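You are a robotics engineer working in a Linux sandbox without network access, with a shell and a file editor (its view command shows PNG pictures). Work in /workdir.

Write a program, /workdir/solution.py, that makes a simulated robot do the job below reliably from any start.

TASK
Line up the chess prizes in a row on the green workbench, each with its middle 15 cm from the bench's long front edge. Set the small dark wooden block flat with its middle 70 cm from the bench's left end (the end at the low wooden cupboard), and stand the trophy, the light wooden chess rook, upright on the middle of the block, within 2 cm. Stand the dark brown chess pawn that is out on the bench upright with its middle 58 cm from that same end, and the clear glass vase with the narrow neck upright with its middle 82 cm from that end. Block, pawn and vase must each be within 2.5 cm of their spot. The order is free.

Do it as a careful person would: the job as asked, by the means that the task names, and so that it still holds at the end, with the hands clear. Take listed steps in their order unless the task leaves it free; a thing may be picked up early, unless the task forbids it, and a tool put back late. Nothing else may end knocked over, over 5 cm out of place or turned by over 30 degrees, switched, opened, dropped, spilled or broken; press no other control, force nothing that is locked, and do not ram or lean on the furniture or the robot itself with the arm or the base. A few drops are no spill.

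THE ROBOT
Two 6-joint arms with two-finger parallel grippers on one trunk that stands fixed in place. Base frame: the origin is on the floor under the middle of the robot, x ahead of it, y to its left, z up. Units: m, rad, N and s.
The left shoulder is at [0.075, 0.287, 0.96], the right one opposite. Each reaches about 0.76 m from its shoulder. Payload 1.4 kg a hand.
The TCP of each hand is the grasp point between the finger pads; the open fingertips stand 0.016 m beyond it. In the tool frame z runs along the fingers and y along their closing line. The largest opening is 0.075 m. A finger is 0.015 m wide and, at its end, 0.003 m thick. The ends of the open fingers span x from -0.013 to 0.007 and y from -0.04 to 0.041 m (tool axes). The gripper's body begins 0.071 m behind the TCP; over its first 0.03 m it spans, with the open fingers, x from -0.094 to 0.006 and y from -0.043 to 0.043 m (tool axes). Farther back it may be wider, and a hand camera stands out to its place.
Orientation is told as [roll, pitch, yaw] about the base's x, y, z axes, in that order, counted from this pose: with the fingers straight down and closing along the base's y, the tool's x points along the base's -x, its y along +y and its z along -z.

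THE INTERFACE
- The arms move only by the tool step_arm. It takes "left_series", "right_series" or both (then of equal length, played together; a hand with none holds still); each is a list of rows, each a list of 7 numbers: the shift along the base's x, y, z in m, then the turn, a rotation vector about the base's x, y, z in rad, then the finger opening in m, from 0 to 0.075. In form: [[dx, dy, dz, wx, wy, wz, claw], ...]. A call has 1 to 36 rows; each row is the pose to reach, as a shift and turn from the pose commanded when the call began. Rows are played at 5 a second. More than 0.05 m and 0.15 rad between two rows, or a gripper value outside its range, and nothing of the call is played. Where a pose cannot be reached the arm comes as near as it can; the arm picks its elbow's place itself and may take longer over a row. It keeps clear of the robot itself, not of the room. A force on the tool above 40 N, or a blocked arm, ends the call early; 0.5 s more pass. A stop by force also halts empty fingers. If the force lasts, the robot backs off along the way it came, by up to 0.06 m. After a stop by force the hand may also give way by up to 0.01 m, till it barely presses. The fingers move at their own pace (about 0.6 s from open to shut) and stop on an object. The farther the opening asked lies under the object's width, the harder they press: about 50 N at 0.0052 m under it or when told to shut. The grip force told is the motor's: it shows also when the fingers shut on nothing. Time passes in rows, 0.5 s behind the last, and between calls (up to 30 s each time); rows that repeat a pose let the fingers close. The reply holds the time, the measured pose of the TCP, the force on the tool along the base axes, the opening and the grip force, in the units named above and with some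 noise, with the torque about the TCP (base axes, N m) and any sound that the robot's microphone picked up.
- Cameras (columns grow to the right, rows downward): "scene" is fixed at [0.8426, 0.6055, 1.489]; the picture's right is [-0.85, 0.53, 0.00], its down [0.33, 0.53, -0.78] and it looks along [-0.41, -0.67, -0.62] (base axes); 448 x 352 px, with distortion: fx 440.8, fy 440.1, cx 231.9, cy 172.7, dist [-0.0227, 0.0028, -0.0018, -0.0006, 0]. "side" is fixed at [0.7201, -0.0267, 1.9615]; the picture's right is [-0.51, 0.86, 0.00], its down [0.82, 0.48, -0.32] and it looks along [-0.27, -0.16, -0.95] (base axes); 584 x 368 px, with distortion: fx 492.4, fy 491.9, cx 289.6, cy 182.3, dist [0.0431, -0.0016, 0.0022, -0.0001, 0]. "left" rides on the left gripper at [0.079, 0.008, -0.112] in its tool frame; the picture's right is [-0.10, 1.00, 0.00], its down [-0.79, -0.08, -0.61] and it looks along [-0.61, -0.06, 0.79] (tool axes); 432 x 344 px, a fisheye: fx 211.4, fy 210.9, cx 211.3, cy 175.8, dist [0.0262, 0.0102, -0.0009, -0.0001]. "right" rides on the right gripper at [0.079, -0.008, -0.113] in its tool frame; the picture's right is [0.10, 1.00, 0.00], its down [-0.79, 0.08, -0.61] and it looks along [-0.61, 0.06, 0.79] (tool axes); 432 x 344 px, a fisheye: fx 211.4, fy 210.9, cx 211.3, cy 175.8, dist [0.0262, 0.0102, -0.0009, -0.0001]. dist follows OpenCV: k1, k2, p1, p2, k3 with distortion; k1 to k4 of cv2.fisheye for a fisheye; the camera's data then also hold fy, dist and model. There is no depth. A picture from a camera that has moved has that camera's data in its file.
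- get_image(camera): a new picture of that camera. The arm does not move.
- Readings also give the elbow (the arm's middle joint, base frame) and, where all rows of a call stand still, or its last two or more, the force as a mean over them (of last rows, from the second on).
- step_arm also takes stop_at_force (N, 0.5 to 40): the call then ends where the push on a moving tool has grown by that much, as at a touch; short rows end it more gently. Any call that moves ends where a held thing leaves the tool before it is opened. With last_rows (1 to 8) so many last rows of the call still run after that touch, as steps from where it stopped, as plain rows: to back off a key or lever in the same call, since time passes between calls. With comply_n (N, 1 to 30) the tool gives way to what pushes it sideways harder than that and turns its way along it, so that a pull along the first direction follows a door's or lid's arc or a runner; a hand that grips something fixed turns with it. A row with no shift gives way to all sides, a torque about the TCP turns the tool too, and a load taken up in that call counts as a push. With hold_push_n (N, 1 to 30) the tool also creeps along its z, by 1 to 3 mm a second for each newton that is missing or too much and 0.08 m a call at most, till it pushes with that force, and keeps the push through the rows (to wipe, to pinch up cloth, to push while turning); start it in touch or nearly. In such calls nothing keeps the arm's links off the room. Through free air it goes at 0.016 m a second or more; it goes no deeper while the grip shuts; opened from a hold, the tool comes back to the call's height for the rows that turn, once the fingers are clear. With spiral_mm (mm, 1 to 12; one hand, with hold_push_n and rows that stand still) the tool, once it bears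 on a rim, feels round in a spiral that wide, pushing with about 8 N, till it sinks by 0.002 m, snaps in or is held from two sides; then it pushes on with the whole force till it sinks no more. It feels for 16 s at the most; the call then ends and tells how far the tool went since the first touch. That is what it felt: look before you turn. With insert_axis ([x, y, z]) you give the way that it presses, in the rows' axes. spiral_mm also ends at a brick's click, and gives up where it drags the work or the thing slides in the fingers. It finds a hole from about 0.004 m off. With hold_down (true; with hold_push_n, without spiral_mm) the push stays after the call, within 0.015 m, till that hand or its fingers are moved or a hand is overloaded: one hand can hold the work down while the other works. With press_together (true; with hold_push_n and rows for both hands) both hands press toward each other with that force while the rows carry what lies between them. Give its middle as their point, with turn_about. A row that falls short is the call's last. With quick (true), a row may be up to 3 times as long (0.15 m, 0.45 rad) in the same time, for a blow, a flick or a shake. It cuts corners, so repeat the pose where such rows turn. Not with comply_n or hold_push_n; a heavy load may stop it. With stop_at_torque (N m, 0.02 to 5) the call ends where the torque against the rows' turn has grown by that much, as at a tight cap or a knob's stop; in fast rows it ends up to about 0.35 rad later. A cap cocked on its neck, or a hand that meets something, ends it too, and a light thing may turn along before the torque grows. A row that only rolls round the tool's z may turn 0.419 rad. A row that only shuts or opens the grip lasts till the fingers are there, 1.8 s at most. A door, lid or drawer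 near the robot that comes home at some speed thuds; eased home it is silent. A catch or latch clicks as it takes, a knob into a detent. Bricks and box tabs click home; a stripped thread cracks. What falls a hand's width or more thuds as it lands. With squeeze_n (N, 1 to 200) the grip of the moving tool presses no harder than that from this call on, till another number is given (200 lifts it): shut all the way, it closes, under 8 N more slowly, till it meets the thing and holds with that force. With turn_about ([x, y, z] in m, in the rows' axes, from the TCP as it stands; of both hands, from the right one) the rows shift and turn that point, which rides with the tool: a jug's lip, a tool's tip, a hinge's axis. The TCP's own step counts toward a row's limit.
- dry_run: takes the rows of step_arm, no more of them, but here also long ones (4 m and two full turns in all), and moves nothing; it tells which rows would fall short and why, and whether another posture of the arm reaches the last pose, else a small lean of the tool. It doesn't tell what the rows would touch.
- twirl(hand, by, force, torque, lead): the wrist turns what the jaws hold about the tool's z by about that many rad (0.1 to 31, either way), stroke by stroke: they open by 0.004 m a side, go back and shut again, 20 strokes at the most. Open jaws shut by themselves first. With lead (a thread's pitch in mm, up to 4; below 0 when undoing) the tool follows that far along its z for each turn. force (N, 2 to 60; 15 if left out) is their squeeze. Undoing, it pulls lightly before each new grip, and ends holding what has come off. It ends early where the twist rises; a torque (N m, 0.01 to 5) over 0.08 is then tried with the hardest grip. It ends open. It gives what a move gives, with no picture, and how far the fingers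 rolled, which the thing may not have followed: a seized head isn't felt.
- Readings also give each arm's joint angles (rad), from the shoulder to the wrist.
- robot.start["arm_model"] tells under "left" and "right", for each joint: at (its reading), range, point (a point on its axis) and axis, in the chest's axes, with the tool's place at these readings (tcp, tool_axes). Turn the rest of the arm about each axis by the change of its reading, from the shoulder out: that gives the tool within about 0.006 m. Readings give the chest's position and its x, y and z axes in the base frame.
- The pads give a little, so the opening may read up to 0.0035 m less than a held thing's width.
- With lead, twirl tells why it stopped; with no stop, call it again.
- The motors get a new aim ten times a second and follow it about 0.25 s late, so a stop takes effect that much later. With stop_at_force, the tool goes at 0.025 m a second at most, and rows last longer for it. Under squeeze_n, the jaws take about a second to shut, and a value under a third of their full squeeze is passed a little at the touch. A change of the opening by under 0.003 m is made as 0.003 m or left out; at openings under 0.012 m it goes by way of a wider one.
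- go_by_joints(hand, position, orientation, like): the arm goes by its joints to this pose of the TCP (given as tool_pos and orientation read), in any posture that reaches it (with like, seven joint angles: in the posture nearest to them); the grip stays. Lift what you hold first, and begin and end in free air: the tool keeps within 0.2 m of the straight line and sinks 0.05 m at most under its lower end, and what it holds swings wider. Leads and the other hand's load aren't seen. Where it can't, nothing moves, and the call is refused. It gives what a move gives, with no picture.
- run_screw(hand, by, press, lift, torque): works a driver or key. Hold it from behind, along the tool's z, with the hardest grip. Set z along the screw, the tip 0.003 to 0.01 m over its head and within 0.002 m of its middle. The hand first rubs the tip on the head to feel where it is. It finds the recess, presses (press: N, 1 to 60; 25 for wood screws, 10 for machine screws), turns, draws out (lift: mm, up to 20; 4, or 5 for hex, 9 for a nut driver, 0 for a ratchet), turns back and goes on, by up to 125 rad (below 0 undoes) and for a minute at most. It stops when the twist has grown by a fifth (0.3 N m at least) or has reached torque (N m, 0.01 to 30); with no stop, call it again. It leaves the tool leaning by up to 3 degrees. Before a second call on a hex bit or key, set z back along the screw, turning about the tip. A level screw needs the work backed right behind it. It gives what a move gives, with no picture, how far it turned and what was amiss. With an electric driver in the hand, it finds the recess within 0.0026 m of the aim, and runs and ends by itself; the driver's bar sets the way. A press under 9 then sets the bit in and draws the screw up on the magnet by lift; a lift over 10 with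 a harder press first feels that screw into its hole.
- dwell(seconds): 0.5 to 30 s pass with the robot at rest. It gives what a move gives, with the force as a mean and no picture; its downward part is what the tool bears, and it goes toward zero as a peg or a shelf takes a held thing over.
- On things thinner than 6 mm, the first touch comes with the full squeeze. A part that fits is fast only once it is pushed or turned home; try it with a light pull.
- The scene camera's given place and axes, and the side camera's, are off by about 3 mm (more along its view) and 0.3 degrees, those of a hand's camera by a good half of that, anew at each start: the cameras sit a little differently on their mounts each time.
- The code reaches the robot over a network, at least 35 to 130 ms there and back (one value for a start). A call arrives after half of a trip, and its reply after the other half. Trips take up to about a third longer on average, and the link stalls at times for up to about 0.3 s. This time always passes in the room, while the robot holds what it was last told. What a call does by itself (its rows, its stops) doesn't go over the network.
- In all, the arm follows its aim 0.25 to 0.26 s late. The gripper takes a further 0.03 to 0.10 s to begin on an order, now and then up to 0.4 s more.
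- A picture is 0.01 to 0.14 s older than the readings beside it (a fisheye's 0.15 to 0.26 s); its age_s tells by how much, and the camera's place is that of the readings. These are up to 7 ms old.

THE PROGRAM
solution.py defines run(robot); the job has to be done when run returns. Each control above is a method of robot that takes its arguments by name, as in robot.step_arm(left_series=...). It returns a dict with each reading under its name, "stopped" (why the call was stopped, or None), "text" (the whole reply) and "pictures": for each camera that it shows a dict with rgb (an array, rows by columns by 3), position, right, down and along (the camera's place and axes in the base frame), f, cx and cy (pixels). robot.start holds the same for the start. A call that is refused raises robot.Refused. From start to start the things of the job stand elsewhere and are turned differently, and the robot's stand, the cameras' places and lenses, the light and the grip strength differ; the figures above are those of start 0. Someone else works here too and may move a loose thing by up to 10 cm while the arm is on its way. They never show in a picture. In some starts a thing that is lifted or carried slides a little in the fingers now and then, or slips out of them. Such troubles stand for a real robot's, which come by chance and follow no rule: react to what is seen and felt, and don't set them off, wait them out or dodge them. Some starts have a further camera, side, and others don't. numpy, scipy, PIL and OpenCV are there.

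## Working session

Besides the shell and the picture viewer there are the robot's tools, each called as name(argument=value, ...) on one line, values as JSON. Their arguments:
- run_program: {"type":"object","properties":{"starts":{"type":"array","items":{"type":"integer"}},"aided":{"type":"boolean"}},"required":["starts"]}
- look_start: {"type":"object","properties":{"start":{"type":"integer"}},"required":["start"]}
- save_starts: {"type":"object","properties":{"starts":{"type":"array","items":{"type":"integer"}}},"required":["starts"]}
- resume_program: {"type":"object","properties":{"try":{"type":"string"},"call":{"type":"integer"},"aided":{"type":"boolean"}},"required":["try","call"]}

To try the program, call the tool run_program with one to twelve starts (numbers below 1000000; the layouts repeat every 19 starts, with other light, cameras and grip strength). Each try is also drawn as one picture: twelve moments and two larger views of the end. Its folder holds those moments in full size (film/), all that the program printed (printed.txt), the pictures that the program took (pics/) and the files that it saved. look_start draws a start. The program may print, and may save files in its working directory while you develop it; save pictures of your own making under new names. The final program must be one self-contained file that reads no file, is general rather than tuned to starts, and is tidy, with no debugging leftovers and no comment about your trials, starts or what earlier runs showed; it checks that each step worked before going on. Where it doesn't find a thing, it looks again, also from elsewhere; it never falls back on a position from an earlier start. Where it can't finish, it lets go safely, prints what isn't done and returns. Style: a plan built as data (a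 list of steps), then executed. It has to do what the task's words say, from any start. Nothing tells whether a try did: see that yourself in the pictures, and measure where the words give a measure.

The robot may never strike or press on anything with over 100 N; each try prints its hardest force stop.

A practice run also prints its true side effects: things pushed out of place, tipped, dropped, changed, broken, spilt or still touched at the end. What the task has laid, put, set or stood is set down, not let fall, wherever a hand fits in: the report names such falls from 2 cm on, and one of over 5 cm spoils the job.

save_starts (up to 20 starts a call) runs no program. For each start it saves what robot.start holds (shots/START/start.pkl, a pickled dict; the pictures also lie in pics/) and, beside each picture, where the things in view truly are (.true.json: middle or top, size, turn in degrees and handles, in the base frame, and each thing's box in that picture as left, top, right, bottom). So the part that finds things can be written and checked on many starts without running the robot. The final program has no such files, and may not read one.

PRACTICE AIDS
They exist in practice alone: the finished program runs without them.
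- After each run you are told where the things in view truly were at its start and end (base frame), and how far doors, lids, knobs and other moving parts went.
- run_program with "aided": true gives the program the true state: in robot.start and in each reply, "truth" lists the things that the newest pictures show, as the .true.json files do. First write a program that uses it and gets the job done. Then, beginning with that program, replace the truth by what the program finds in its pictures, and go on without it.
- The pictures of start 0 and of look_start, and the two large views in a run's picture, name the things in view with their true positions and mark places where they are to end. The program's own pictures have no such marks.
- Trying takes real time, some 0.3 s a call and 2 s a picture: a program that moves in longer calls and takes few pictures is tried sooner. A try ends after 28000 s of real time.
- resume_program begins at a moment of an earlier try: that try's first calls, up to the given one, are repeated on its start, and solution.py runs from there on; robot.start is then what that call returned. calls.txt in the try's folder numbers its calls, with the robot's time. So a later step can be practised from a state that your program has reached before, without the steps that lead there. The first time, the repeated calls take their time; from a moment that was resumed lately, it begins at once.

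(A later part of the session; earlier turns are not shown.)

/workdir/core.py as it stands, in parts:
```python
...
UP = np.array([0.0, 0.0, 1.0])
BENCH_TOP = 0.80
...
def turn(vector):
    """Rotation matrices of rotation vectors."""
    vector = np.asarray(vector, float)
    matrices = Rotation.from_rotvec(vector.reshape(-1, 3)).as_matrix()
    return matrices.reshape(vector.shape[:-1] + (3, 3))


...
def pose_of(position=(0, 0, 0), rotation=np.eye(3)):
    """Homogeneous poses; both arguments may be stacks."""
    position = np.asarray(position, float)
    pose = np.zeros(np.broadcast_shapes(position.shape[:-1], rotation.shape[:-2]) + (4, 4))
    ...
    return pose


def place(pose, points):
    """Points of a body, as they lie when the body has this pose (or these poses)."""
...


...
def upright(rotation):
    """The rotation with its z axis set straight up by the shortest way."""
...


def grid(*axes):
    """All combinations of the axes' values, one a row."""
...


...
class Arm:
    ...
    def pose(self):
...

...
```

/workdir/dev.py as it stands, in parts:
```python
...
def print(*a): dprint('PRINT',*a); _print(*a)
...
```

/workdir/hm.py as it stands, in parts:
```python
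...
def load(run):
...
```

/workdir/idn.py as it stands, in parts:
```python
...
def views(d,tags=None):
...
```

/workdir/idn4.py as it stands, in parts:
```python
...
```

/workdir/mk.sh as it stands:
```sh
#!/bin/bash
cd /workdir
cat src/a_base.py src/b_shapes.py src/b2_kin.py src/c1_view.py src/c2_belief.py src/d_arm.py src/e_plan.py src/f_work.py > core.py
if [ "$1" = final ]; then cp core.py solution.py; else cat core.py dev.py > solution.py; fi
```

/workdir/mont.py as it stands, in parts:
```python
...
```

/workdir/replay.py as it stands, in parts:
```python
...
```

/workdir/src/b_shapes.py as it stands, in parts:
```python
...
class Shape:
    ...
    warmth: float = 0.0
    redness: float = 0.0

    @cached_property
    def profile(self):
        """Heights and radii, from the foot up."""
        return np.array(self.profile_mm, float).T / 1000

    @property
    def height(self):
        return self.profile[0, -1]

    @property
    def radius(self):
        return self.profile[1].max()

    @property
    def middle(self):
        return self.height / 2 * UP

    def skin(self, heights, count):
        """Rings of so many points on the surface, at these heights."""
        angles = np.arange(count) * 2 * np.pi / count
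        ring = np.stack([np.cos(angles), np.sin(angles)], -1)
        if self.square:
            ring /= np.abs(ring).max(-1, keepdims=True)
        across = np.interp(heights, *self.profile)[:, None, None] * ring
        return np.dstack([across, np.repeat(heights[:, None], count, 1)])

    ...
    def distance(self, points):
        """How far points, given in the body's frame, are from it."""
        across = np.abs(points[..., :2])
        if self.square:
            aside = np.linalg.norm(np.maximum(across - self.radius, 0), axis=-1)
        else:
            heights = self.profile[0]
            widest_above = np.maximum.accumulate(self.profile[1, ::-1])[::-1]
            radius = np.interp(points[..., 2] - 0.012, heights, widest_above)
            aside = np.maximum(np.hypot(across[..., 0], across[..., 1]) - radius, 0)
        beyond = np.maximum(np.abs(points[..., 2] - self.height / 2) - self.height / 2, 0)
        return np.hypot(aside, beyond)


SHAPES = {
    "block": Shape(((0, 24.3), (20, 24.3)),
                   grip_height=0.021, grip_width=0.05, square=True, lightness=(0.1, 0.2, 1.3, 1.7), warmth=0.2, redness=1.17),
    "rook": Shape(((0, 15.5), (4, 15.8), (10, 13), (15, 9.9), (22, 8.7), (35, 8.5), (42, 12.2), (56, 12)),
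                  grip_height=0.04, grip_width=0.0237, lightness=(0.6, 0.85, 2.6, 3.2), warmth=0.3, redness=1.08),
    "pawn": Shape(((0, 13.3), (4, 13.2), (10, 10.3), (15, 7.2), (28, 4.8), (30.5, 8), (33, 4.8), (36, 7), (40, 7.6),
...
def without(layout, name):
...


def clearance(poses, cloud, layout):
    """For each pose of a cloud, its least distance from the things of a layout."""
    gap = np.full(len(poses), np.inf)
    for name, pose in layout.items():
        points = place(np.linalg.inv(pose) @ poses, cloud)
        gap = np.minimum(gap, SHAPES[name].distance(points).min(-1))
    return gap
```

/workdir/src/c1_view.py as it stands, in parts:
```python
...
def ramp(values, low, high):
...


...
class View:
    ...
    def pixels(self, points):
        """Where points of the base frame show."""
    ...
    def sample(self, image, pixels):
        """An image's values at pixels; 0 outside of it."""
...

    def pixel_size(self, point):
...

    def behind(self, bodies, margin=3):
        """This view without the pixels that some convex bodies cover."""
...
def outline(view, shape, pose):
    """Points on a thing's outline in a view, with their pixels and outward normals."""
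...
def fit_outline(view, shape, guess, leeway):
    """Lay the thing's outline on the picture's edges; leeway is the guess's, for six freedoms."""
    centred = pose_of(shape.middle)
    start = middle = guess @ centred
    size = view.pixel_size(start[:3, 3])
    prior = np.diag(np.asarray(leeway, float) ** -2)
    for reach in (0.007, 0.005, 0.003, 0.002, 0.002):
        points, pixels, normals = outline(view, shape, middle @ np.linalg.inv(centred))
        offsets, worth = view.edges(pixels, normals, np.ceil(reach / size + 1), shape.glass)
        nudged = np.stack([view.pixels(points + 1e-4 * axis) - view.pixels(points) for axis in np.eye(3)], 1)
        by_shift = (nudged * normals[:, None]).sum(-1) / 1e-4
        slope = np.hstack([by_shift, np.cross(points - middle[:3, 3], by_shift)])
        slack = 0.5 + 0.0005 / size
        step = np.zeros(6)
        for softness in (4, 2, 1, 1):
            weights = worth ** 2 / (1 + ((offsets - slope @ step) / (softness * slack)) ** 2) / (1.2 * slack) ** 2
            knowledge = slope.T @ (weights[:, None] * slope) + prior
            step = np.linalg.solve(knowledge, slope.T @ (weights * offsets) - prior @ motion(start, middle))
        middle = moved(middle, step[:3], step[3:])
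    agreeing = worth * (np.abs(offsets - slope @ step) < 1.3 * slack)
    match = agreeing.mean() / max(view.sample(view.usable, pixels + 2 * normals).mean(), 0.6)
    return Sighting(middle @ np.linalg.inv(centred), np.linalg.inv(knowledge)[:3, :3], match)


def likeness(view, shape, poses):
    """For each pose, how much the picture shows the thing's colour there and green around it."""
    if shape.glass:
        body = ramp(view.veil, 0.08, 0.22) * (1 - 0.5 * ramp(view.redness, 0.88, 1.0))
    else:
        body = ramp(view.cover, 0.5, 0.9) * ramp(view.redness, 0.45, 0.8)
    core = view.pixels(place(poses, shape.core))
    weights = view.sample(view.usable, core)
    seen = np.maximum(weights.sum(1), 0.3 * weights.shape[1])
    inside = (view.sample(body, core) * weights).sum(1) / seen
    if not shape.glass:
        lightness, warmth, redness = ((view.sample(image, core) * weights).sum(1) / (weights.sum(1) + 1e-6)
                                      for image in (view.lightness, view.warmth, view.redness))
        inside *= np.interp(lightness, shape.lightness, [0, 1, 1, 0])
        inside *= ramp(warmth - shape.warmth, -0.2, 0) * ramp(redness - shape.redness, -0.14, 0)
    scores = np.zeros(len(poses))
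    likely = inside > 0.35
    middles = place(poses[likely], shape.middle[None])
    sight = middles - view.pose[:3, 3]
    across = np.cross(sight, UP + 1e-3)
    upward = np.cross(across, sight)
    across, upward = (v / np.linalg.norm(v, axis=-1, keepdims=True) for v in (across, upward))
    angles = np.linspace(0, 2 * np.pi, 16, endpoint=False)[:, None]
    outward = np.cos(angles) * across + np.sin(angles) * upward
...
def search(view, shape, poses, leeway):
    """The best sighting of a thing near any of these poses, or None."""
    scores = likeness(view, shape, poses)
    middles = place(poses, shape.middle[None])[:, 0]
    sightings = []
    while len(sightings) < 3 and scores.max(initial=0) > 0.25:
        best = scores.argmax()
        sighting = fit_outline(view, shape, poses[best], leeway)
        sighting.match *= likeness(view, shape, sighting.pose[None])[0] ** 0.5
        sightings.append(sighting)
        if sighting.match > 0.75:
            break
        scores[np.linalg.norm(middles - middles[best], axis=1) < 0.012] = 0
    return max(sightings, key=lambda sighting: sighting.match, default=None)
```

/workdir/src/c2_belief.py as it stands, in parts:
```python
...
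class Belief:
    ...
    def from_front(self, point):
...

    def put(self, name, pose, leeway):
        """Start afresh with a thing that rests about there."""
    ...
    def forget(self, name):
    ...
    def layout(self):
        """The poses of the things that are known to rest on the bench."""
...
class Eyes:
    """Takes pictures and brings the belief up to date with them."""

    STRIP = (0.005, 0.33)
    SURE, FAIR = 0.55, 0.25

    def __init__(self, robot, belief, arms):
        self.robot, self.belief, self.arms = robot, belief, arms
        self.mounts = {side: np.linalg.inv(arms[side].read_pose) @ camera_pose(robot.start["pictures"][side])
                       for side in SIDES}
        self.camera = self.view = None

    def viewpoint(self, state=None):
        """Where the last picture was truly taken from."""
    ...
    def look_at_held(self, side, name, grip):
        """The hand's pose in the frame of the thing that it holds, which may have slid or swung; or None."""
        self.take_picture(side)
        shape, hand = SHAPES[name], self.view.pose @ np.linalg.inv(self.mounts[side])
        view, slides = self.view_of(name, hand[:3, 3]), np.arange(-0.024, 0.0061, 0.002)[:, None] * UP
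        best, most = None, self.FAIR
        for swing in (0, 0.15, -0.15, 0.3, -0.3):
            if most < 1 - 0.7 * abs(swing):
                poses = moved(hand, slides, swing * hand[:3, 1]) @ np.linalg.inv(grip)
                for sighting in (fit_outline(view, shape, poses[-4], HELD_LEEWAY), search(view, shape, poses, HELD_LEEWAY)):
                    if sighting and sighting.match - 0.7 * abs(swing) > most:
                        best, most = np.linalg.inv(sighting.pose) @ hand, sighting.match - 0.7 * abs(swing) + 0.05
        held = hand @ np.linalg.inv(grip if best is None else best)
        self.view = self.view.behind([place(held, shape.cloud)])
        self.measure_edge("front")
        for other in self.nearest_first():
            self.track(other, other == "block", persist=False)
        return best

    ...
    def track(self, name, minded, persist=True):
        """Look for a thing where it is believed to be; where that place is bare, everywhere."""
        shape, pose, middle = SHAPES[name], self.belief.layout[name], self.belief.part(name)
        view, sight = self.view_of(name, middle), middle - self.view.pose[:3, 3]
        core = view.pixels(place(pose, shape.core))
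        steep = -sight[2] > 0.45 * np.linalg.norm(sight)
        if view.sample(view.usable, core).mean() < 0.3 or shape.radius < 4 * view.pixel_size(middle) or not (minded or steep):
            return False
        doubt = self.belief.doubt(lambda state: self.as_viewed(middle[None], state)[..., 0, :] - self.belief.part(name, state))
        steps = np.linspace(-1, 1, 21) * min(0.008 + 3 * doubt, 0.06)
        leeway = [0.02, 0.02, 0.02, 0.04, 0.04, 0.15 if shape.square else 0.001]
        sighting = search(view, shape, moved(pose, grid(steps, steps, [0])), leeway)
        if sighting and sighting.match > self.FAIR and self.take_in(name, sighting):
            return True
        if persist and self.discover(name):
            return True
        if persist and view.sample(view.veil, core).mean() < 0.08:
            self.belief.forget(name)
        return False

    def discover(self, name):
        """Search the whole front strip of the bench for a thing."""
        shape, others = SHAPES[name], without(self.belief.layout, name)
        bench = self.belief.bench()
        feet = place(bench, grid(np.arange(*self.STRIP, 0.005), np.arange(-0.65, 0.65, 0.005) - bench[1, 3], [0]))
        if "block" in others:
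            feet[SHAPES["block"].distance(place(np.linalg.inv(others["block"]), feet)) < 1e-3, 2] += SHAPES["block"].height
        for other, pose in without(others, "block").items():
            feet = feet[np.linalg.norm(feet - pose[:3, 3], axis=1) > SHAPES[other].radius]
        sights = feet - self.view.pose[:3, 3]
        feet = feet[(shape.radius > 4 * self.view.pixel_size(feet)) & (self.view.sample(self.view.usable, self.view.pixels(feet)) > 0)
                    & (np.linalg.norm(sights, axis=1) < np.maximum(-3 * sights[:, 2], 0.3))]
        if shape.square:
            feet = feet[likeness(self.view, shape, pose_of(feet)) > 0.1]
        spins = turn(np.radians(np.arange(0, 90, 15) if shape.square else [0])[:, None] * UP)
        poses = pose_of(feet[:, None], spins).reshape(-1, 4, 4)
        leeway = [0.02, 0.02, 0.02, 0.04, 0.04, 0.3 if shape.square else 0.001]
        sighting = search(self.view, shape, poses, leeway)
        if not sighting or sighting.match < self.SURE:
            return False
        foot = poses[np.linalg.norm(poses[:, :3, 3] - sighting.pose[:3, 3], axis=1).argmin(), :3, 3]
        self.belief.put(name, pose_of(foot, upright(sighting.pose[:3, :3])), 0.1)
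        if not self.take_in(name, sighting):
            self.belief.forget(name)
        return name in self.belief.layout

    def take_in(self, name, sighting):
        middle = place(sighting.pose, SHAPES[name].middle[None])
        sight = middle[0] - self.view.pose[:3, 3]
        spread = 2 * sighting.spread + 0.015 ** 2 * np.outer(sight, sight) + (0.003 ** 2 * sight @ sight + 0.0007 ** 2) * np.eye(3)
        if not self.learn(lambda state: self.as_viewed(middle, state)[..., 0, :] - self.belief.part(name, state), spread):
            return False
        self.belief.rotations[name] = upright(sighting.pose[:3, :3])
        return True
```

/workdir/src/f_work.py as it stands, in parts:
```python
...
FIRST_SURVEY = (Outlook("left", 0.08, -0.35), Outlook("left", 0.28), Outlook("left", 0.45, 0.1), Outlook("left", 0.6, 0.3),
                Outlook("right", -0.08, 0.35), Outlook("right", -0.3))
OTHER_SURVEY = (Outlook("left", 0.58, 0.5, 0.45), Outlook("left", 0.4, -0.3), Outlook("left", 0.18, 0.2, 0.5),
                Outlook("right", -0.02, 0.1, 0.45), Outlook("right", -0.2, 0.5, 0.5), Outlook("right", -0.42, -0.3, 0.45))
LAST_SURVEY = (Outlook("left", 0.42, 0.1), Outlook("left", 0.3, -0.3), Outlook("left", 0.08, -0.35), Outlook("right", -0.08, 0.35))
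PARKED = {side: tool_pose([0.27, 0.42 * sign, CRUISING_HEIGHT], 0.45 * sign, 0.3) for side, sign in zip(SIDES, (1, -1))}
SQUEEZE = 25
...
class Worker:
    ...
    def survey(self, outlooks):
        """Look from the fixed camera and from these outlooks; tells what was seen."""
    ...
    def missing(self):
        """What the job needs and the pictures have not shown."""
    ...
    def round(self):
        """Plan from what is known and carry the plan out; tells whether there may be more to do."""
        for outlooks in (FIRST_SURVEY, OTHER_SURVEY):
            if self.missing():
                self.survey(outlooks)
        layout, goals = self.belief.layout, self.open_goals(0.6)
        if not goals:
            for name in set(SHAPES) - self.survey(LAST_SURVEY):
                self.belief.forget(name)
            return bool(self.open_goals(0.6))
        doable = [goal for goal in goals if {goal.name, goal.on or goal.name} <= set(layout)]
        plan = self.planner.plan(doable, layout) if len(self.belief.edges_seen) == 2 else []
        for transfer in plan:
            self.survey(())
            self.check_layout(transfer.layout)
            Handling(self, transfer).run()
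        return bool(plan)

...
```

View /workdir/v/p.png

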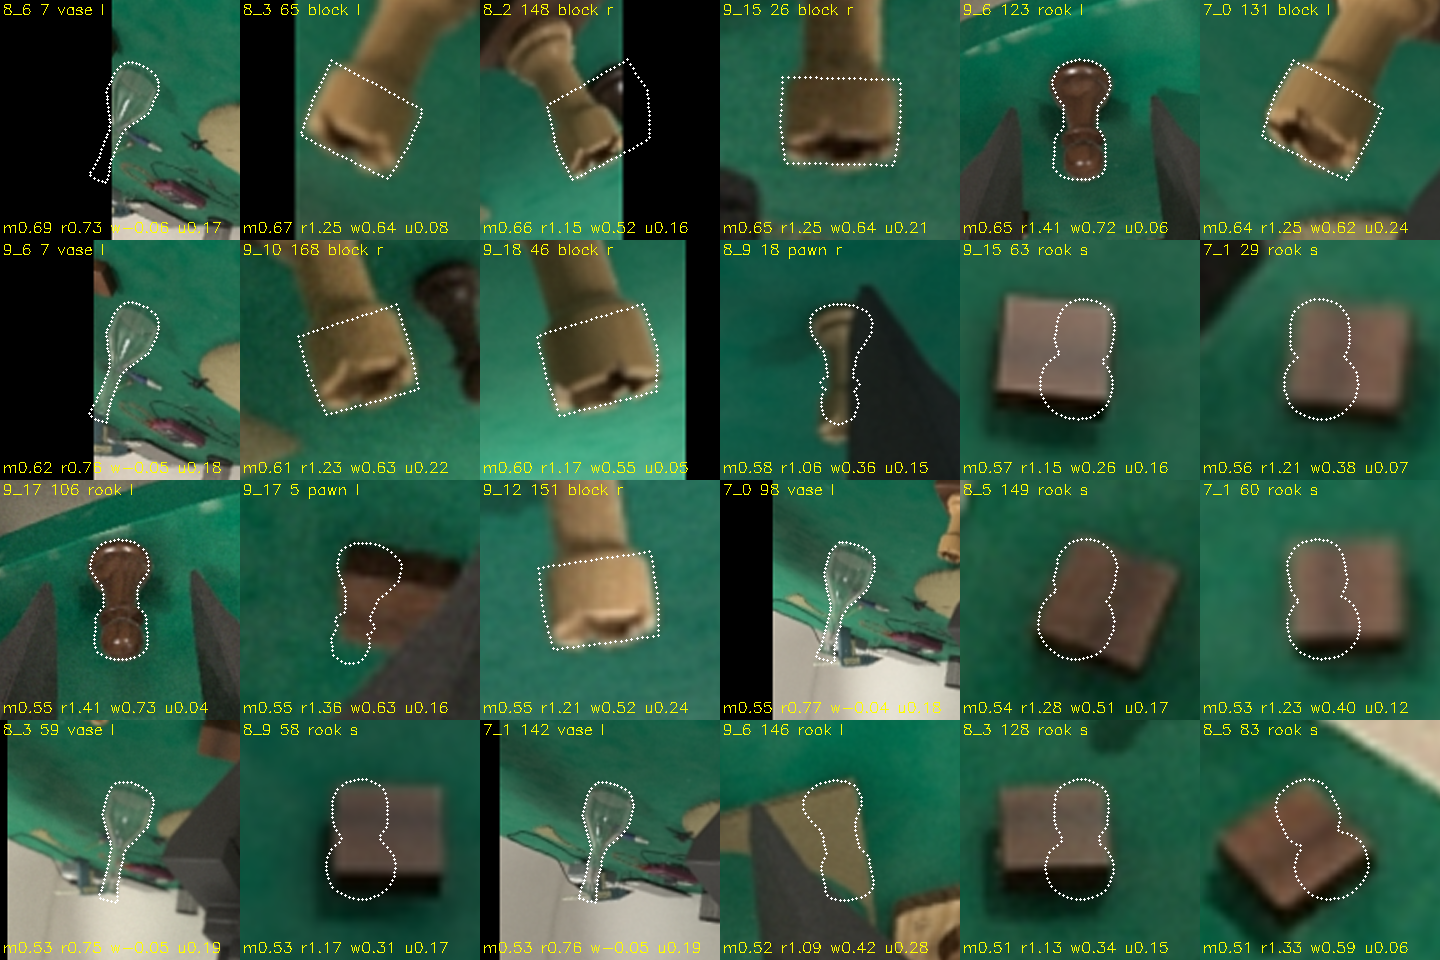

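```bash
cd /workdir && python - <<'EOF'
import pickle,numpy as np
D=pickle.load(open('/workdir/idf0.pkl','rb'))+pickle.load(open('/workdir/idf1.pkl','rb'))
np.set_printoptions(precision=2,suppress=True,linewidth=200)
for cam in ('scene','hand'):
  for true in (1,0):
    S=[e for e in D if e['name']=='rook' and (e['cam']=='scene')==(cam=='scene') and e['true']==true and (e['off']<0.015 if true else e['off']>.04) and e['usable']>.7 and (e['pose'][2,3]>.812 or not true)]
    print(cam,true,len(S))
    for k in ('match','green','other','like','lightness'): print('    ',k,np.percentile([e[k] for e in S],[0,5,25,50,95,100]))
    print('     g+o',np.percentile([(e['green']+e['other'])/e['usable'] for e in S],[0,5,25,50,95,100]))
for name in ('block','pawn','vase'):
  for true in (1,0):
    S=[e for e in D if e['name']==name and e['true']==true and (e['off']<0.015 if true else e['off']>.04) and e['usable']>.7]
    print(name,true,len(S),'g+o',np.percentile([(e['green']+e['other'])/e['usable'] for e in S],[0,5,25,50,95,100]))
EOF
sed -i "s/idg0/idf0/;s/idg1/idf1/" idn4.py; OMP_NUM_THREADS=1 python idn4.py "e['true'] and e['name']=='rook' and e['pose'][2,3]>.812 and e['cam']!='scene' and e['usable']>.7" up
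```

```text
scene 1 25
     match [0.37 0.38 0.46 0.48 0.49 0.5 ]
     green [0.38 0.39 0.47 0.49 0.55 0.57]
     other [0.03 0.06 0.14 0.17 0.31 0.31]
     like [0.59 0.6  0.61 0.68 0.72 0.76]
     lightness [0.82 0.99 1.01 1.06 1.15 1.21]
     g+o [0.54 0.56 0.61 0.65 0.79 0.79]
scene 0 180
     match [0.09 0.16 0.19 0.24 0.5  0.57]
     green [0.08 0.21 0.26 0.33 0.56 0.61]
     other [0.   0.   0.   0.   0.03 0.04]
     like [0.22 0.41 0.51 0.6  0.85 0.95]
     lightness [0.85 0.96 1.18 1.24 1.44 1.46]
     g+o [0.08 0.21 0.26 0.33 0.57 0.64]
hand 1 344
     match [0.19 0.35 0.5  0.56 0.63 1.  ]
     green [0.21 0.42 0.51 0.57 0.68 1.  ]
     other [0.   0.11 0.25 0.29 0.44 0.57]
     like [0.3  0.35 0.53 0.61 0.69 0.99]
     lightness [0.95 1.28 1.49 1.61 1.94 2.18]
     g+o [0.54 0.64 0.85 0.89 0.99 1.  ]
hand 0 595
     match [0.   0.09 0.14 0.21 0.42 0.65]
     green [0.   0.11 0.17 0.26 0.45 0.6 ]
     other [0.   0.   0.   0.   0.12 0.26]
     like [0.   0.29 0.47 0.56 0.83 1.  ]
     lightness [0.47 0.84 1.05 1.18 1.7  2.06]
     g+o [0.11 0.14 0.22 0.31 0.46 0.6 ]
block 1 942 g+o [0.26 0.74 0.85 0.88 1.   1.02]
block 0 882 g+o [0.01 0.28 0.42 0.51 0.6  0.76]
pawn 1 736 g+o [0.69 0.94 0.99 1.   1.   1.06]
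pawn 0 1014 g+o [0.   0.14 0.26 0.35 0.55 0.72]
vase 1 470 g+o [0.31 0.44 0.64 0.76 0.9  0.99]
vase 0 481 g+o [0.   0.09 0.18 0.24 0.38 0.75]
376
```

View /workdir/v/p.png

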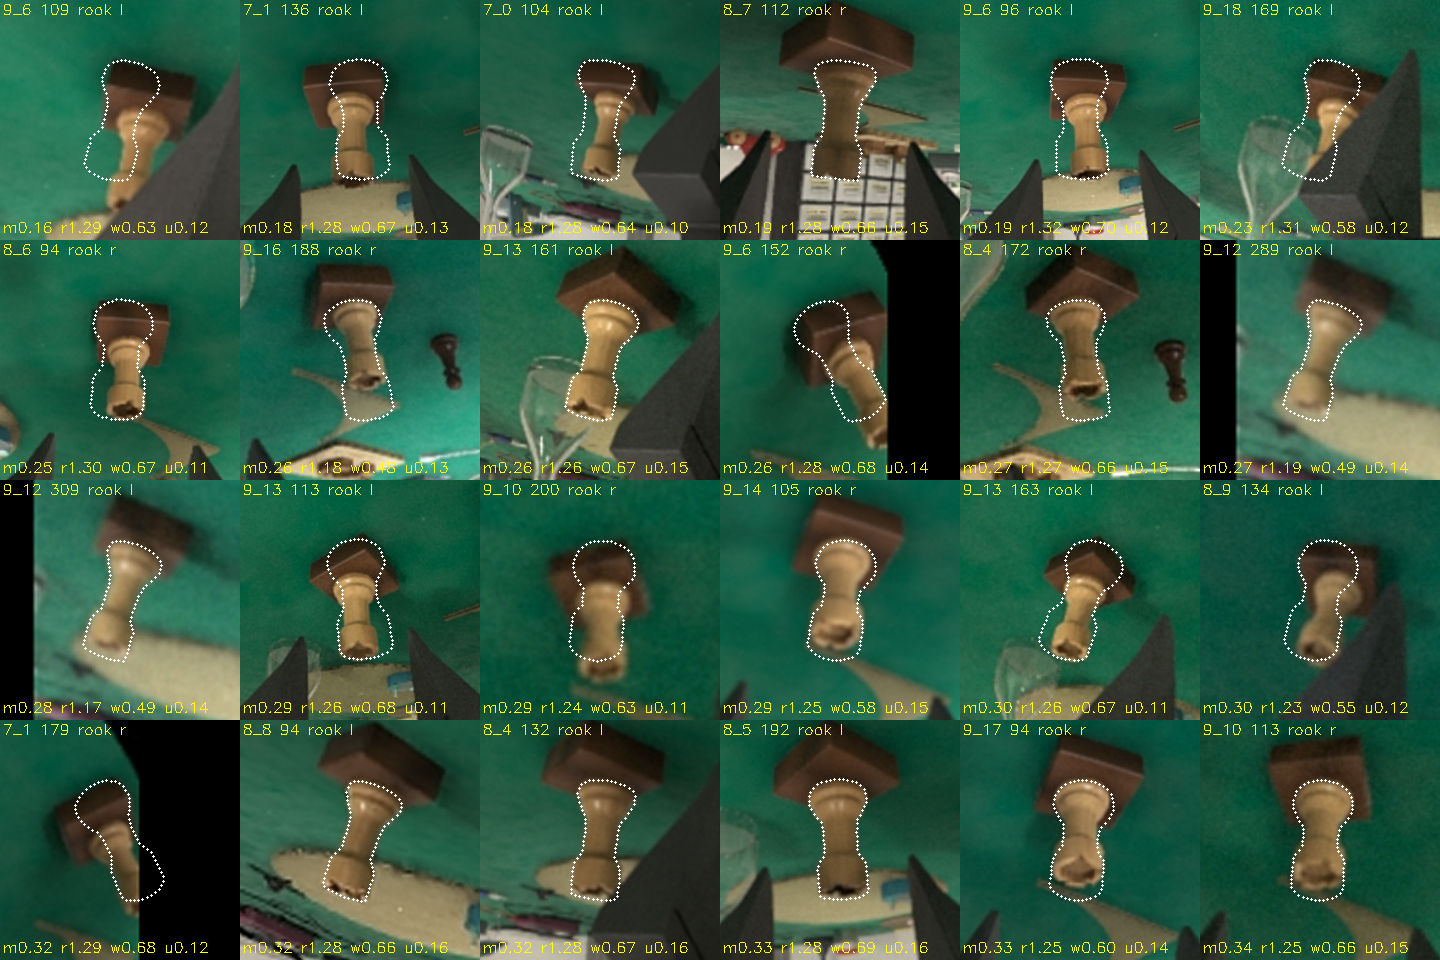

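```bash
cd /workdir && python - <<'EOF'
import re
def sub(f,a,b,n=1):
    s=open(f).read(); assert s.count(a)>=1,(f,a); open(f,'w').write(s.replace(a,b) if n==0 else s.replace(a,b,n))
f='src/b_shapes.py'
sub(f,"redness=1.17","redness=1.2"); sub(f,"redness=1.08","redness=1.12")
f='src/c1_view.py'
s=open(f).read()
a=s.index("def likeness("); b=s.index("    scores = np.zeros(len(poses))")
s=s[:a]+'''def colour_fit(view, shape, poses):
    """For each pose, how much the picture shows the thing's colour there."""
    core = view.pixels(place(poses, shape.core))
    weights = view.sample(view.usable, core)
    share_seen = np.minimum(weights.mean(1) / 0.3, 1)

    def mean(image):
        return (view.sample(image, core) * weights).sum(1) / (weights.sum(1) + 1e-6)

    if shape.glass:
        return share_seen * mean(ramp(view.veil, 0.08, 0.22) * (1 - 0.5 * ramp(view.redness, 0.88, 1.0)))
    return (share_seen * mean(ramp(view.cover, 0.5, 0.9) * ramp(view.redness, 0.45, 0.8))
            * np.interp(mean(view.lightness), shape.lightness, [0, 1, 1, 0])
            * np.interp(mean(view.warmth) - shape.warmth, [-0.2, 0], [0, 1])
            * np.interp(mean(view.redness) - shape.redness, [-0.12, 0], [0.45, 1]))


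def likeness(view, shape, poses):
    """For each pose, how much the picture shows the thing's colour there and green around it."""
    inside = colour_fit(view, shape, poses)
'''+s[b:]
s=s.replace("sighting.match *= likeness(view, shape, sighting.pose[None])[0] ** 0.5","sighting.match *= colour_fit(view, shape, sighting.pose[None])[0] ** 0.5")
s=s.replace("agreeing = worth * (np.abs(offsets - slope @ step) < 1.3 * slack)","agreeing = np.minimum(1.7 * worth, 1) * (np.abs(offsets - slope @ step) < 1.3 * slack)")
s=s.replace("while len(sightings) < 3 and scores.max(initial=0) > 0.25:","while len(sightings) < 4 and scores.max(initial=0) > 0.25:")
open(f,'w').write(s)
f='src/c2_belief.py'
s=open(f).read()
a=s.index("    def discover("); b=s.index("    def take_in(")
s=s[:a]+'''    def scan(self, name):
        """The best sighting of a thing on the bench's front strip, with the foot's place; or None."""
        shape, others = SHAPES[name], without(self.belief.layout, name)
        view = self.view.behind(place(pose, SHAPES[other].cloud) for other, pose in without(others, "block").items())
        bench = self.belief.bench()
        feet = place(bench, grid(np.arange(0, self.depth, 0.005), np.arange(-0.65, 0.65, 0.005) - bench[1, 3], [0]))
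        if "block" in others:
            on_block = SHAPES["block"].distance(place(np.linalg.inv(others["block"]), feet)) < 1e-3
            feet[on_block, 2] += SHAPES["block"].height
        sights = feet - view.pose[:3, 3]
        feet = feet[(shape.radius > 4 * view.pixel_size(feet)) & (view.sample(self.view.usable, view.pixels(feet)) > 0)
                    & (np.linalg.norm(sights, axis=1) < np.maximum(-3 * sights[:, 2], 0.3))]
        if shape.square:
            feet = feet[colour_fit(view, shape, pose_of(feet)) > 0.3]
        spins = turn(np.radians(np.arange(0, 90, 15) if shape.square else [0])[:, None] * UP)
        leeway = [0.02, 0.02, 0.02, 0.04, 0.04, 0.3 if shape.square else 0.001]
        sighting = search(view, shape, pose_of(feet[:, None], spins).reshape(-1, 4, 4), leeway)
        return sighting and (sighting, feet[np.linalg.norm(feet - sighting.pose[:3, 3], axis=1).argmin()])

    def discover(self, name):
        """Search the whole front strip of the bench for a thing."""
        sighting, foot = self.scan(name) or (None, None)
        if not sighting or sighting.match < self.SURE:
            return False
        self.belief.put(name, pose_of(foot, upright(sighting.pose[:3, :3])), 0.1)
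        if not self.take_in(name, sighting):
            self.belief.forget(name)
        return name in self.belief.layout

'''+s[b:]
s=s.replace("    STRIP = (0.005, 0.33)\n    SURE, FAIR = 0.55, 0.25\n","    SURE, FAIR = 0.7, 0.35\n")
s=s.replace("        self.camera = self.view = None\n","        self.camera = self.view = None\n        self.depth = 0.26\n")
open(f,'w').write(s)
EOF
./mk.sh; cat > idn6.py <<'EOF'
# what scan() finds: with the truth as the others' layout; and with the thing painted out (false finds)
import sys,pickle
from idn import *
out=[]
for d in sorted(glob.glob('runs/00[789]_start*'))[int(sys.argv[1])::2]:
    for n,tag,c,E,T in views(d,('survey','withdraw')):
        if len(T)<4: continue
        for name,shape in SHAPES.items():
            v0=E.view
            for true in (1,0):
                E.view=v0 if true else v0.behind([place(T[name],shape.cloud*1.2)],6)
                r=E.scan(name)
                if r:
                    s,foot=r; P,px,nn=outline(E.view,shape,s.pose)
                    out.append(dict(run=d,n=n,tag=tag,cam=c,name=name,true=true,pose=s.pose,match=s.match,off=np.linalg.norm((s.pose-T[name])[:3,3]),dz=foot[2]-T[name][2,3],known=set(E.belief.layout),
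                        on=T[name][2,3]>.81,usable=E.view.sample(E.view.usable,px+2*nn).mean(),u=E.belief.from_front(s.pose[:3,3]),redness=0,warmth=0))
            E.view=v0
pickle.dump(out,open('idf%s.pkl'%sys.argv[1],'wb'))
EOF
export OMP_NUM_THREADS=1; python idn6.py 0 & python idn6.py 1; wait
cat > idn7.py <<'EOF'
import pickle,numpy as np
D=pickle.load(open('/workdir/idf0.pkl','rb'))+pickle.load(open('/workdir/idf1.pkl','rb'))
np.set_printoptions(precision=2,suppress=True,linewidth=200)
for name in ('block','rook','pawn','vase'):
  for cam in ('scene','hand'):
    S=[e for e in D if e['name']==name and (e['cam']=='scene')==(cam=='scene')]
    for lab,f in (('true',lambda e:e['true'] and e['off']<.02 and not e['on']),('true on',lambda e:e['true'] and e['off']<.02 and e['on']),('off',lambda e:e['true'] and e['off']>.02),('false',lambda e:not e['true'] and e['off']>.04)):
        m=[e['match'] for e in S if f(e)]
        if m: print(name,cam,lab,len(m),np.percentile(m,[0,5,25,50,75,95,99,100]))
EOF
python idn7.py
```

```text
Traceback (most recent call last):
  File "/workdir/idn6.py", line 12, in <module>
    r=E.scan(name)
  File "<string>", line 780, in scan
  File "<string>", line 654, in layout
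ValueError: operands could not be broadcast together with shapes (0,) (3,) 
Traceback (most recent call last):
  File "/workdir/idn6.py", line 12, in <module>
    r=E.scan(name)
  File "<string>", line 780, in scan
  File "<string>", line 654, in layout
ValueError: operands could not be broadcast together with shapes (0,) (3,) 
Traceback (most recent call last):
  File "/workdir/idn7.py", line 8, in <module>
    m=[e['match'] for e in S if f(e)]
                                ~^^^
  File "/workdir/idn7.py", line 7, in <lambda>
    for lab,f in (('true',lambda e:e['true'] and e['off']<.02 and not e['on']),('true on',lambda e:e['true'] and e['off']<.02 and e['on']),('off',lambda e:e['true'] and e['off']>.02),('false',lambda e:not e['true'] and e['off']>.04)):
                                                                      ~^^^^^^
KeyError: 'on'
```

```bash
cd /workdir && python - <<'EOF'
import pickle,glob
for d in sorted(glob.glob('runs/00[789]_start*')):
    L=pickle.load(open(d+'/log.pkl','rb')); print(d[5:],[len(r['_belief'][0]) for _,r in L if '_belief' in r][0],end='; ')
EOF
sed -i "s/runs\/00\[789\]_start/runs\/009_start/" idn6.py; export OMP_NUM_THREADS=1; python idn6.py 0 & python idn6.py 1; wait; echo; python idn7.py
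```

```text
007_start0 39; 007_start1 39; 007_start7 39; 008_start2 39; 008_start3 39; 008_start4 39; 008_start5 39; 008_start6 39; 008_start7 39; 008_start8 39; 008_start9 39; 009_start10 51; 009_start11 51; 009_start12 51; 009_start13 51; 009_start14 51; 009_start15 51; 009_start16 51; 009_start17 51; 009_start18 51; 009_start6 51; 
block scene true 52 [0.4  0.49 0.61 0.76 0.94 0.99 1.   1.  ]
block scene off 12 [0.23 0.28 0.34 0.39 0.69 0.79 0.87 0.89]
block scene false 19 [0.23 0.31 0.33 0.36 0.37 0.39 0.4  0.4 ]
block hand true 164 [0.29 0.68 0.86 0.93 0.98 1.   1.   1.  ]
block hand off 7 [0.06 0.1  0.27 0.54 0.62 0.88 0.95 0.97]
block hand false 21 [0.   0.05 0.18 0.23 0.32 0.37 0.37 0.37]
rook scene true 23 [0.73 0.74 0.85 1.   1.   1.   1.   1.  ]
rook scene true on 11 [0.54 0.57 0.62 0.65 0.71 0.73 0.73 0.73]
rook scene off 14 [0.37 0.41 0.52 0.53 0.58 0.68 0.69 0.69]
rook scene false 27 [0.06 0.25 0.32 0.37 0.49 0.53 0.6  0.62]
rook hand true 71 [0.6  0.8  0.99 1.   1.   1.   1.   1.  ]
rook hand true on 68 [0.31 0.71 0.79 0.84 0.88 0.91 0.92 0.92]
rook hand off 39 [0.   0.1  0.22 0.29 0.61 0.84 0.89 0.91]
rook hand false 66 [0.   0.   0.12 0.23 0.41 0.51 0.56 0.56]
pawn scene true 38 [0.9  0.98 0.98 0.99 0.99 1.   1.   1.  ]
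pawn scene off 6 [0.   0.04 0.17 0.22 0.23 0.24 0.24 0.24]
pawn scene false 44 [0.   0.19 0.28 0.46 0.5  0.6  0.6  0.6 ]
pawn hand true 155 [0.26 0.86 0.96 0.99 1.   1.   1.   1.  ]
pawn hand off 48 [0.1  0.11 0.18 0.31 0.41 0.5  0.52 0.52]
pawn hand false 203 [0.07 0.14 0.26 0.38 0.44 0.54 0.64 0.65]
vase scene true 25 [0.71 0.79 0.82 0.86 0.89 0.93 0.93 0.93]
vase scene off 48 [0.76 0.79 0.83 0.85 0.93 0.97 0.98 0.99]
vase scene false 73 [0.05 0.06 0.12 0.16 0.2  0.24 0.26 0.27]
vase hand true 97 [0.07 0.2  0.51 0.69 0.78 0.86 0.91 0.93]
vase hand off 107 [0.02 0.04 0.08 0.13 0.42 0.78 0.85 0.87]
vase hand false 204 [0.   0.04 0.08 0.12 0.15 0.22 0.24 0.3 ]
```

```bash
cd /workdir && python - <<'EOF'
import pickle,numpy as np
D=pickle.load(open('/workdir/idf0.pkl','rb'))+pickle.load(open('/workdir/idf1.pkl','rb'))
for e in D:
    if e['true'] and e['off']>.02 and e['match']>.68 and (e['name']!='vase' or e['off']>.05): print(e['run'][9:],e['n'],e['cam'],e['name'],'m%.2f off%.3f dz%.3f'%(e['match'],e['off'],e['dz']),sorted(k[0] for k in e['known']))
EOF
grep -h held runs/009_start1[0-5]/dbg.txt | awk '{print $3,$4}' | sed 's/ w//' | sort | awk '{k=substr($1,1,2); a[k]=a[k]" "substr($1,4)} END{for(k in a) print k, a[k]}' | cut -c1-700
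```

```text
start10 193 left rook m0.85 off0.023 dz0.000 ['b', 'p', 'r', 'v']
start14 3 scene block m0.70 off0.023 dz0.000 []
start14 18 scene block m0.69 off0.022 dz0.000 ['b', 'p', 'r', 'v']
start14 29 scene block m0.71 off0.027 dz0.000 ['b', 'p', 'r', 'v']
start18 18 scene block m0.89 off0.021 dz0.000 ['b', 'p', 'r', 'v']
start18 175 left rook m0.68 off0.024 dz0.000 ['b', 'p', 'r', 'v']
start18 177 left rook m0.81 off0.022 dz0.000 ['b', 'p', 'r', 'v']
start13 203 scene rook m0.69 off0.022 dz-0.020 ['b', 'p', 'r', 'v']
start13 205 left rook m0.83 off0.035 dz-0.020 ['b', 'p', 'r', 'v']
start15 188 left rook m0.91 off0.026 dz-0.020 ['b', 'p', 'r', 'v']
start17 7 left block m0.97 off0.021 dz0.000 ['b', 'p', 'r', 'v']
start17 173 left rook m0.83 off0.036 dz-0.020 ['b', 'p', 'r', 'v']
start17 175 left rook m0.81 off0.020 dz0.000 ['b', 'p', 'r', 'v']
bH  0.50 0.52 0.68 0.69 0.71 0.74 0.76 0.77 0.77 0.78 0.79 0.79 0.81 0.82 0.83 0.88 0.89 0.89 0.90 0.90 0.93 0.93 0.94 0.94 0.94 0.94 0.94 0.94 0.95 0.96 0.96 0.96 0.96 0.96 0.96 0.96 0.96 0.96 0.96 0.96 0.96 0.96 0.96 0.96 0.96 0.97 0.97 0.97 0.97 0.97 0.97 0.98 0.98 0.98 0.98 0.98 0.98 0.99 1.00 1.00
pH  0.60 0.60 0.65 0.67 0.67 0.67 0.67 0.69 0.69 0.69 0.72 0.72 0.72 0.72 0.72 0.72 0.72 0.72 0.72 0.72 0.72 0.74 0.74 0.74 0.74 0.74 0.76 0.79 0.79 0.79 0.80 0.83 0.83 0.86 0.86 0.88 0.90
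rH  0.27 0.33 0.34 0.35 0.36 0.39 0.42 0.45 0.45 0.46 0.49 0.57 0.64 0.66 0.67 0.74 0.76 0.76 0.77 0.78 0.78 0.78 0.78 0.78 0.78 0.78 0.79 0.79 0.80 0.80 0.81 0.81 0.82 0.83 0.83 0.83 0.84 0.84 0.84 0.86 0.87 0.88 0.88 0.88 0.88 0.92 0.92 0.92
vH  0.37 0.42 0.43 0.47 0.49 0.51 0.53 0.53 0.54 0.57 0.57 0.58 0.58 0.58 0.58 0.62 0.63 0.64 0.64 0.64 0.65 0.65 0.65 0.66 0.66 0.67 0.67 0.68 0.69 0.69 0.71 0.73
an  
```

```bash
cd /workdir && python - <<'EOF'
import re
def sub(f,a,b,n=1):
    s=open(f).read(); assert s.count(a)>=1,(f,a); open(f,'w').write(s.replace(a,b) if n==0 else s.replace(a,b,n))
f='src/c2_belief.py'
s=open(f).read()
a=s.index("    def scan("); b=s.index("    def take_in(")
s=s[:a]+'''    def discover(self, name):
        """Search the whole front strip of the bench for a thing."""
        shape, others = SHAPES[name], without(self.belief.layout, name)
        view = self.view.behind(place(pose, SHAPES[other].cloud) for other, pose in without(others, "block").items())
        bench, eye = self.belief.bench(), view.pose[:3, 3]
        feet = place(bench, grid(np.arange(0, self.depth, 0.005), np.arange(-0.65, 0.65, 0.005) - bench[1, 3], [0]))
        feet[:, 2] = ground_level(feet, others)
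        feet = feet[(shape.radius > 4 * view.pixel_size(feet)) & (view.sample(self.view.usable, view.pixels(feet)) > 0)
                    & (np.linalg.norm(feet - eye, axis=1) < np.maximum(3 * (eye[2] - feet[:, 2]), 0.3))]
        if shape.square:
            feet = feet[colour_fit(view, shape, pose_of(feet)) > 0.3]
        spins = turn(np.radians(np.arange(0, 90, 15) if shape.square else [0])[:, None] * UP)
        leeway = [0.02, 0.02, 0.02, 0.04, 0.04, 0.3 if shape.square else 0.001]
        sighting = search(view, shape, pose_of(feet[:, None], spins).reshape(-1, 4, 4), leeway)
        if not sighting or sighting.match < shape.sure_match:
            return False
        sight = place(sighting.pose, shape.middle[None])[0] - eye
        for level in (BENCH_TOP + SHAPES["block"].height, BENCH_TOP):
            foot = eye - shape.middle + sight * (level + shape.middle[2] - eye[2]) / sight[2]
            if ground_level(foot[None], others)[0] >= level:
                break
        self.belief.put(name, pose_of(foot, upright(sighting.pose[:3, :3])), 0.1)
        if not self.take_in(name, sighting):
            self.belief.forget(name)
        return name in self.belief.layout

'''+s[b:]
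s=s.replace("    SURE, FAIR = 0.7, 0.35\n\n","")
s=s.replace("best, most = None, self.FAIR","best, most = None, 0.3")
s=s.replace("sighting.match > self.FAIR and","sighting.match > shape.sure_match - 0.22 and")
open(f,'w').write(s)
f='src/b_shapes.py'
sub(f,'''    def skin(self''','''    @property
    def sure_match(self):
        """A match of outline and colour that nothing else reaches by chance."""
        return 0.5 if self.glass else 0.7

    def skin(self''')
sub(f,'''        """How far points, given in the body's frame, are from it."""''','''        """How far points, given in the body's frame, are from it; room over a flat top counts double."""''')
sub(f,"        return np.hypot(aside, beyond)\n","        return np.hypot(aside, (1 + self.square) * beyond)\n")
sub(f,'''def clearance(''','''def ground_level(points, layout):
    """The height of what a thing would stand on at these points: the bench or the block."""
    levels = np.full(len(points), BENCH_TOP)
    if "block" in layout:
        across = np.abs(place(np.linalg.inv(layout["block"]), points)[:, :2]).max(1)
        levels[across < SHAPES["block"].radius] += SHAPES["block"].height
    return levels


def clearance(''')
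f='src/f_work.py'
sub(f,'''        for outlooks in (FIRST_SURVEY, OTHER_SURVEY):
            if self.missing():
                self.survey(outlooks)
''','''        for outlooks, depth in SEARCHES:
            if self.missing():
                self.eyes.depth = depth
                self.survey(outlooks)
''')
sub(f,"PARKED = {","SEARCHES = ((FIRST_SURVEY, 0.26), (OTHER_SURVEY, 0.36))\nPARKED = {")
EOF
./mk.sh; OMP_NUM_THREADS=1 python replay.py runs/009_start12 19 | cut -c1-170
```

```text
3 survey 1 look scene b*:0.58 r*:- p*:- v*:0.97 | v[ 5 -6  0] | bench [  5. -13.]  2.02s
5 survey 2 look left b*:0.76 r*:0.97 p*:1.00 | b[ 5 -9  0] p[ 9 -8  0] r[ 5 -9  0] | bench [  4. -12.] [ 0.1  0.1  0.1  0.9 -0.5 -1. ] 0.32s
7 survey 3 look left p:1.00 r:0.76 | p[ 5 -8  0] r[  3 -10   0] | bench [ -0. -14.] [-0.1 -0.1  0.1  2.  -1.3 -0.9] 0.15s
9 survey 4 look left p:1.00 | p[ 4 -8  0] | bench [ -1. -12.] [ 0.  -0.1  0.1  2.1 -1.2 -0.7] 0.08s
11 survey 5 look left p:0.96 | p[ 4 -8  0] | bench [ -1. -10.] [ 0.  -0.1  0.1  2.2 -1.1 -0.7] 0.08s
14 survey 6 look right r:1.00 v:0.76 p:0.94 | p[ 1 -4  0] r[ 0 -3  0] v[-3 -1  0] | bench [-4. -7.] [-0.2 -0.1  0.   0.7 -0.3 -1.3] 0.14s
16 survey 7 look right b:0.74 r:1.00 v:0.74 | b[-2  0  0] r[-1 -3  0] v[-4 -2  0] | bench [-4. -8.] [ 0.  -0.4  0.   1.2 -0.3 -1. ] 0.22s
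18 survey 8 look scene v:0.97 b:0.53 | b[-2  0  0] v[-3 -3  0] | bench [-4. -9.]  0.18s
```

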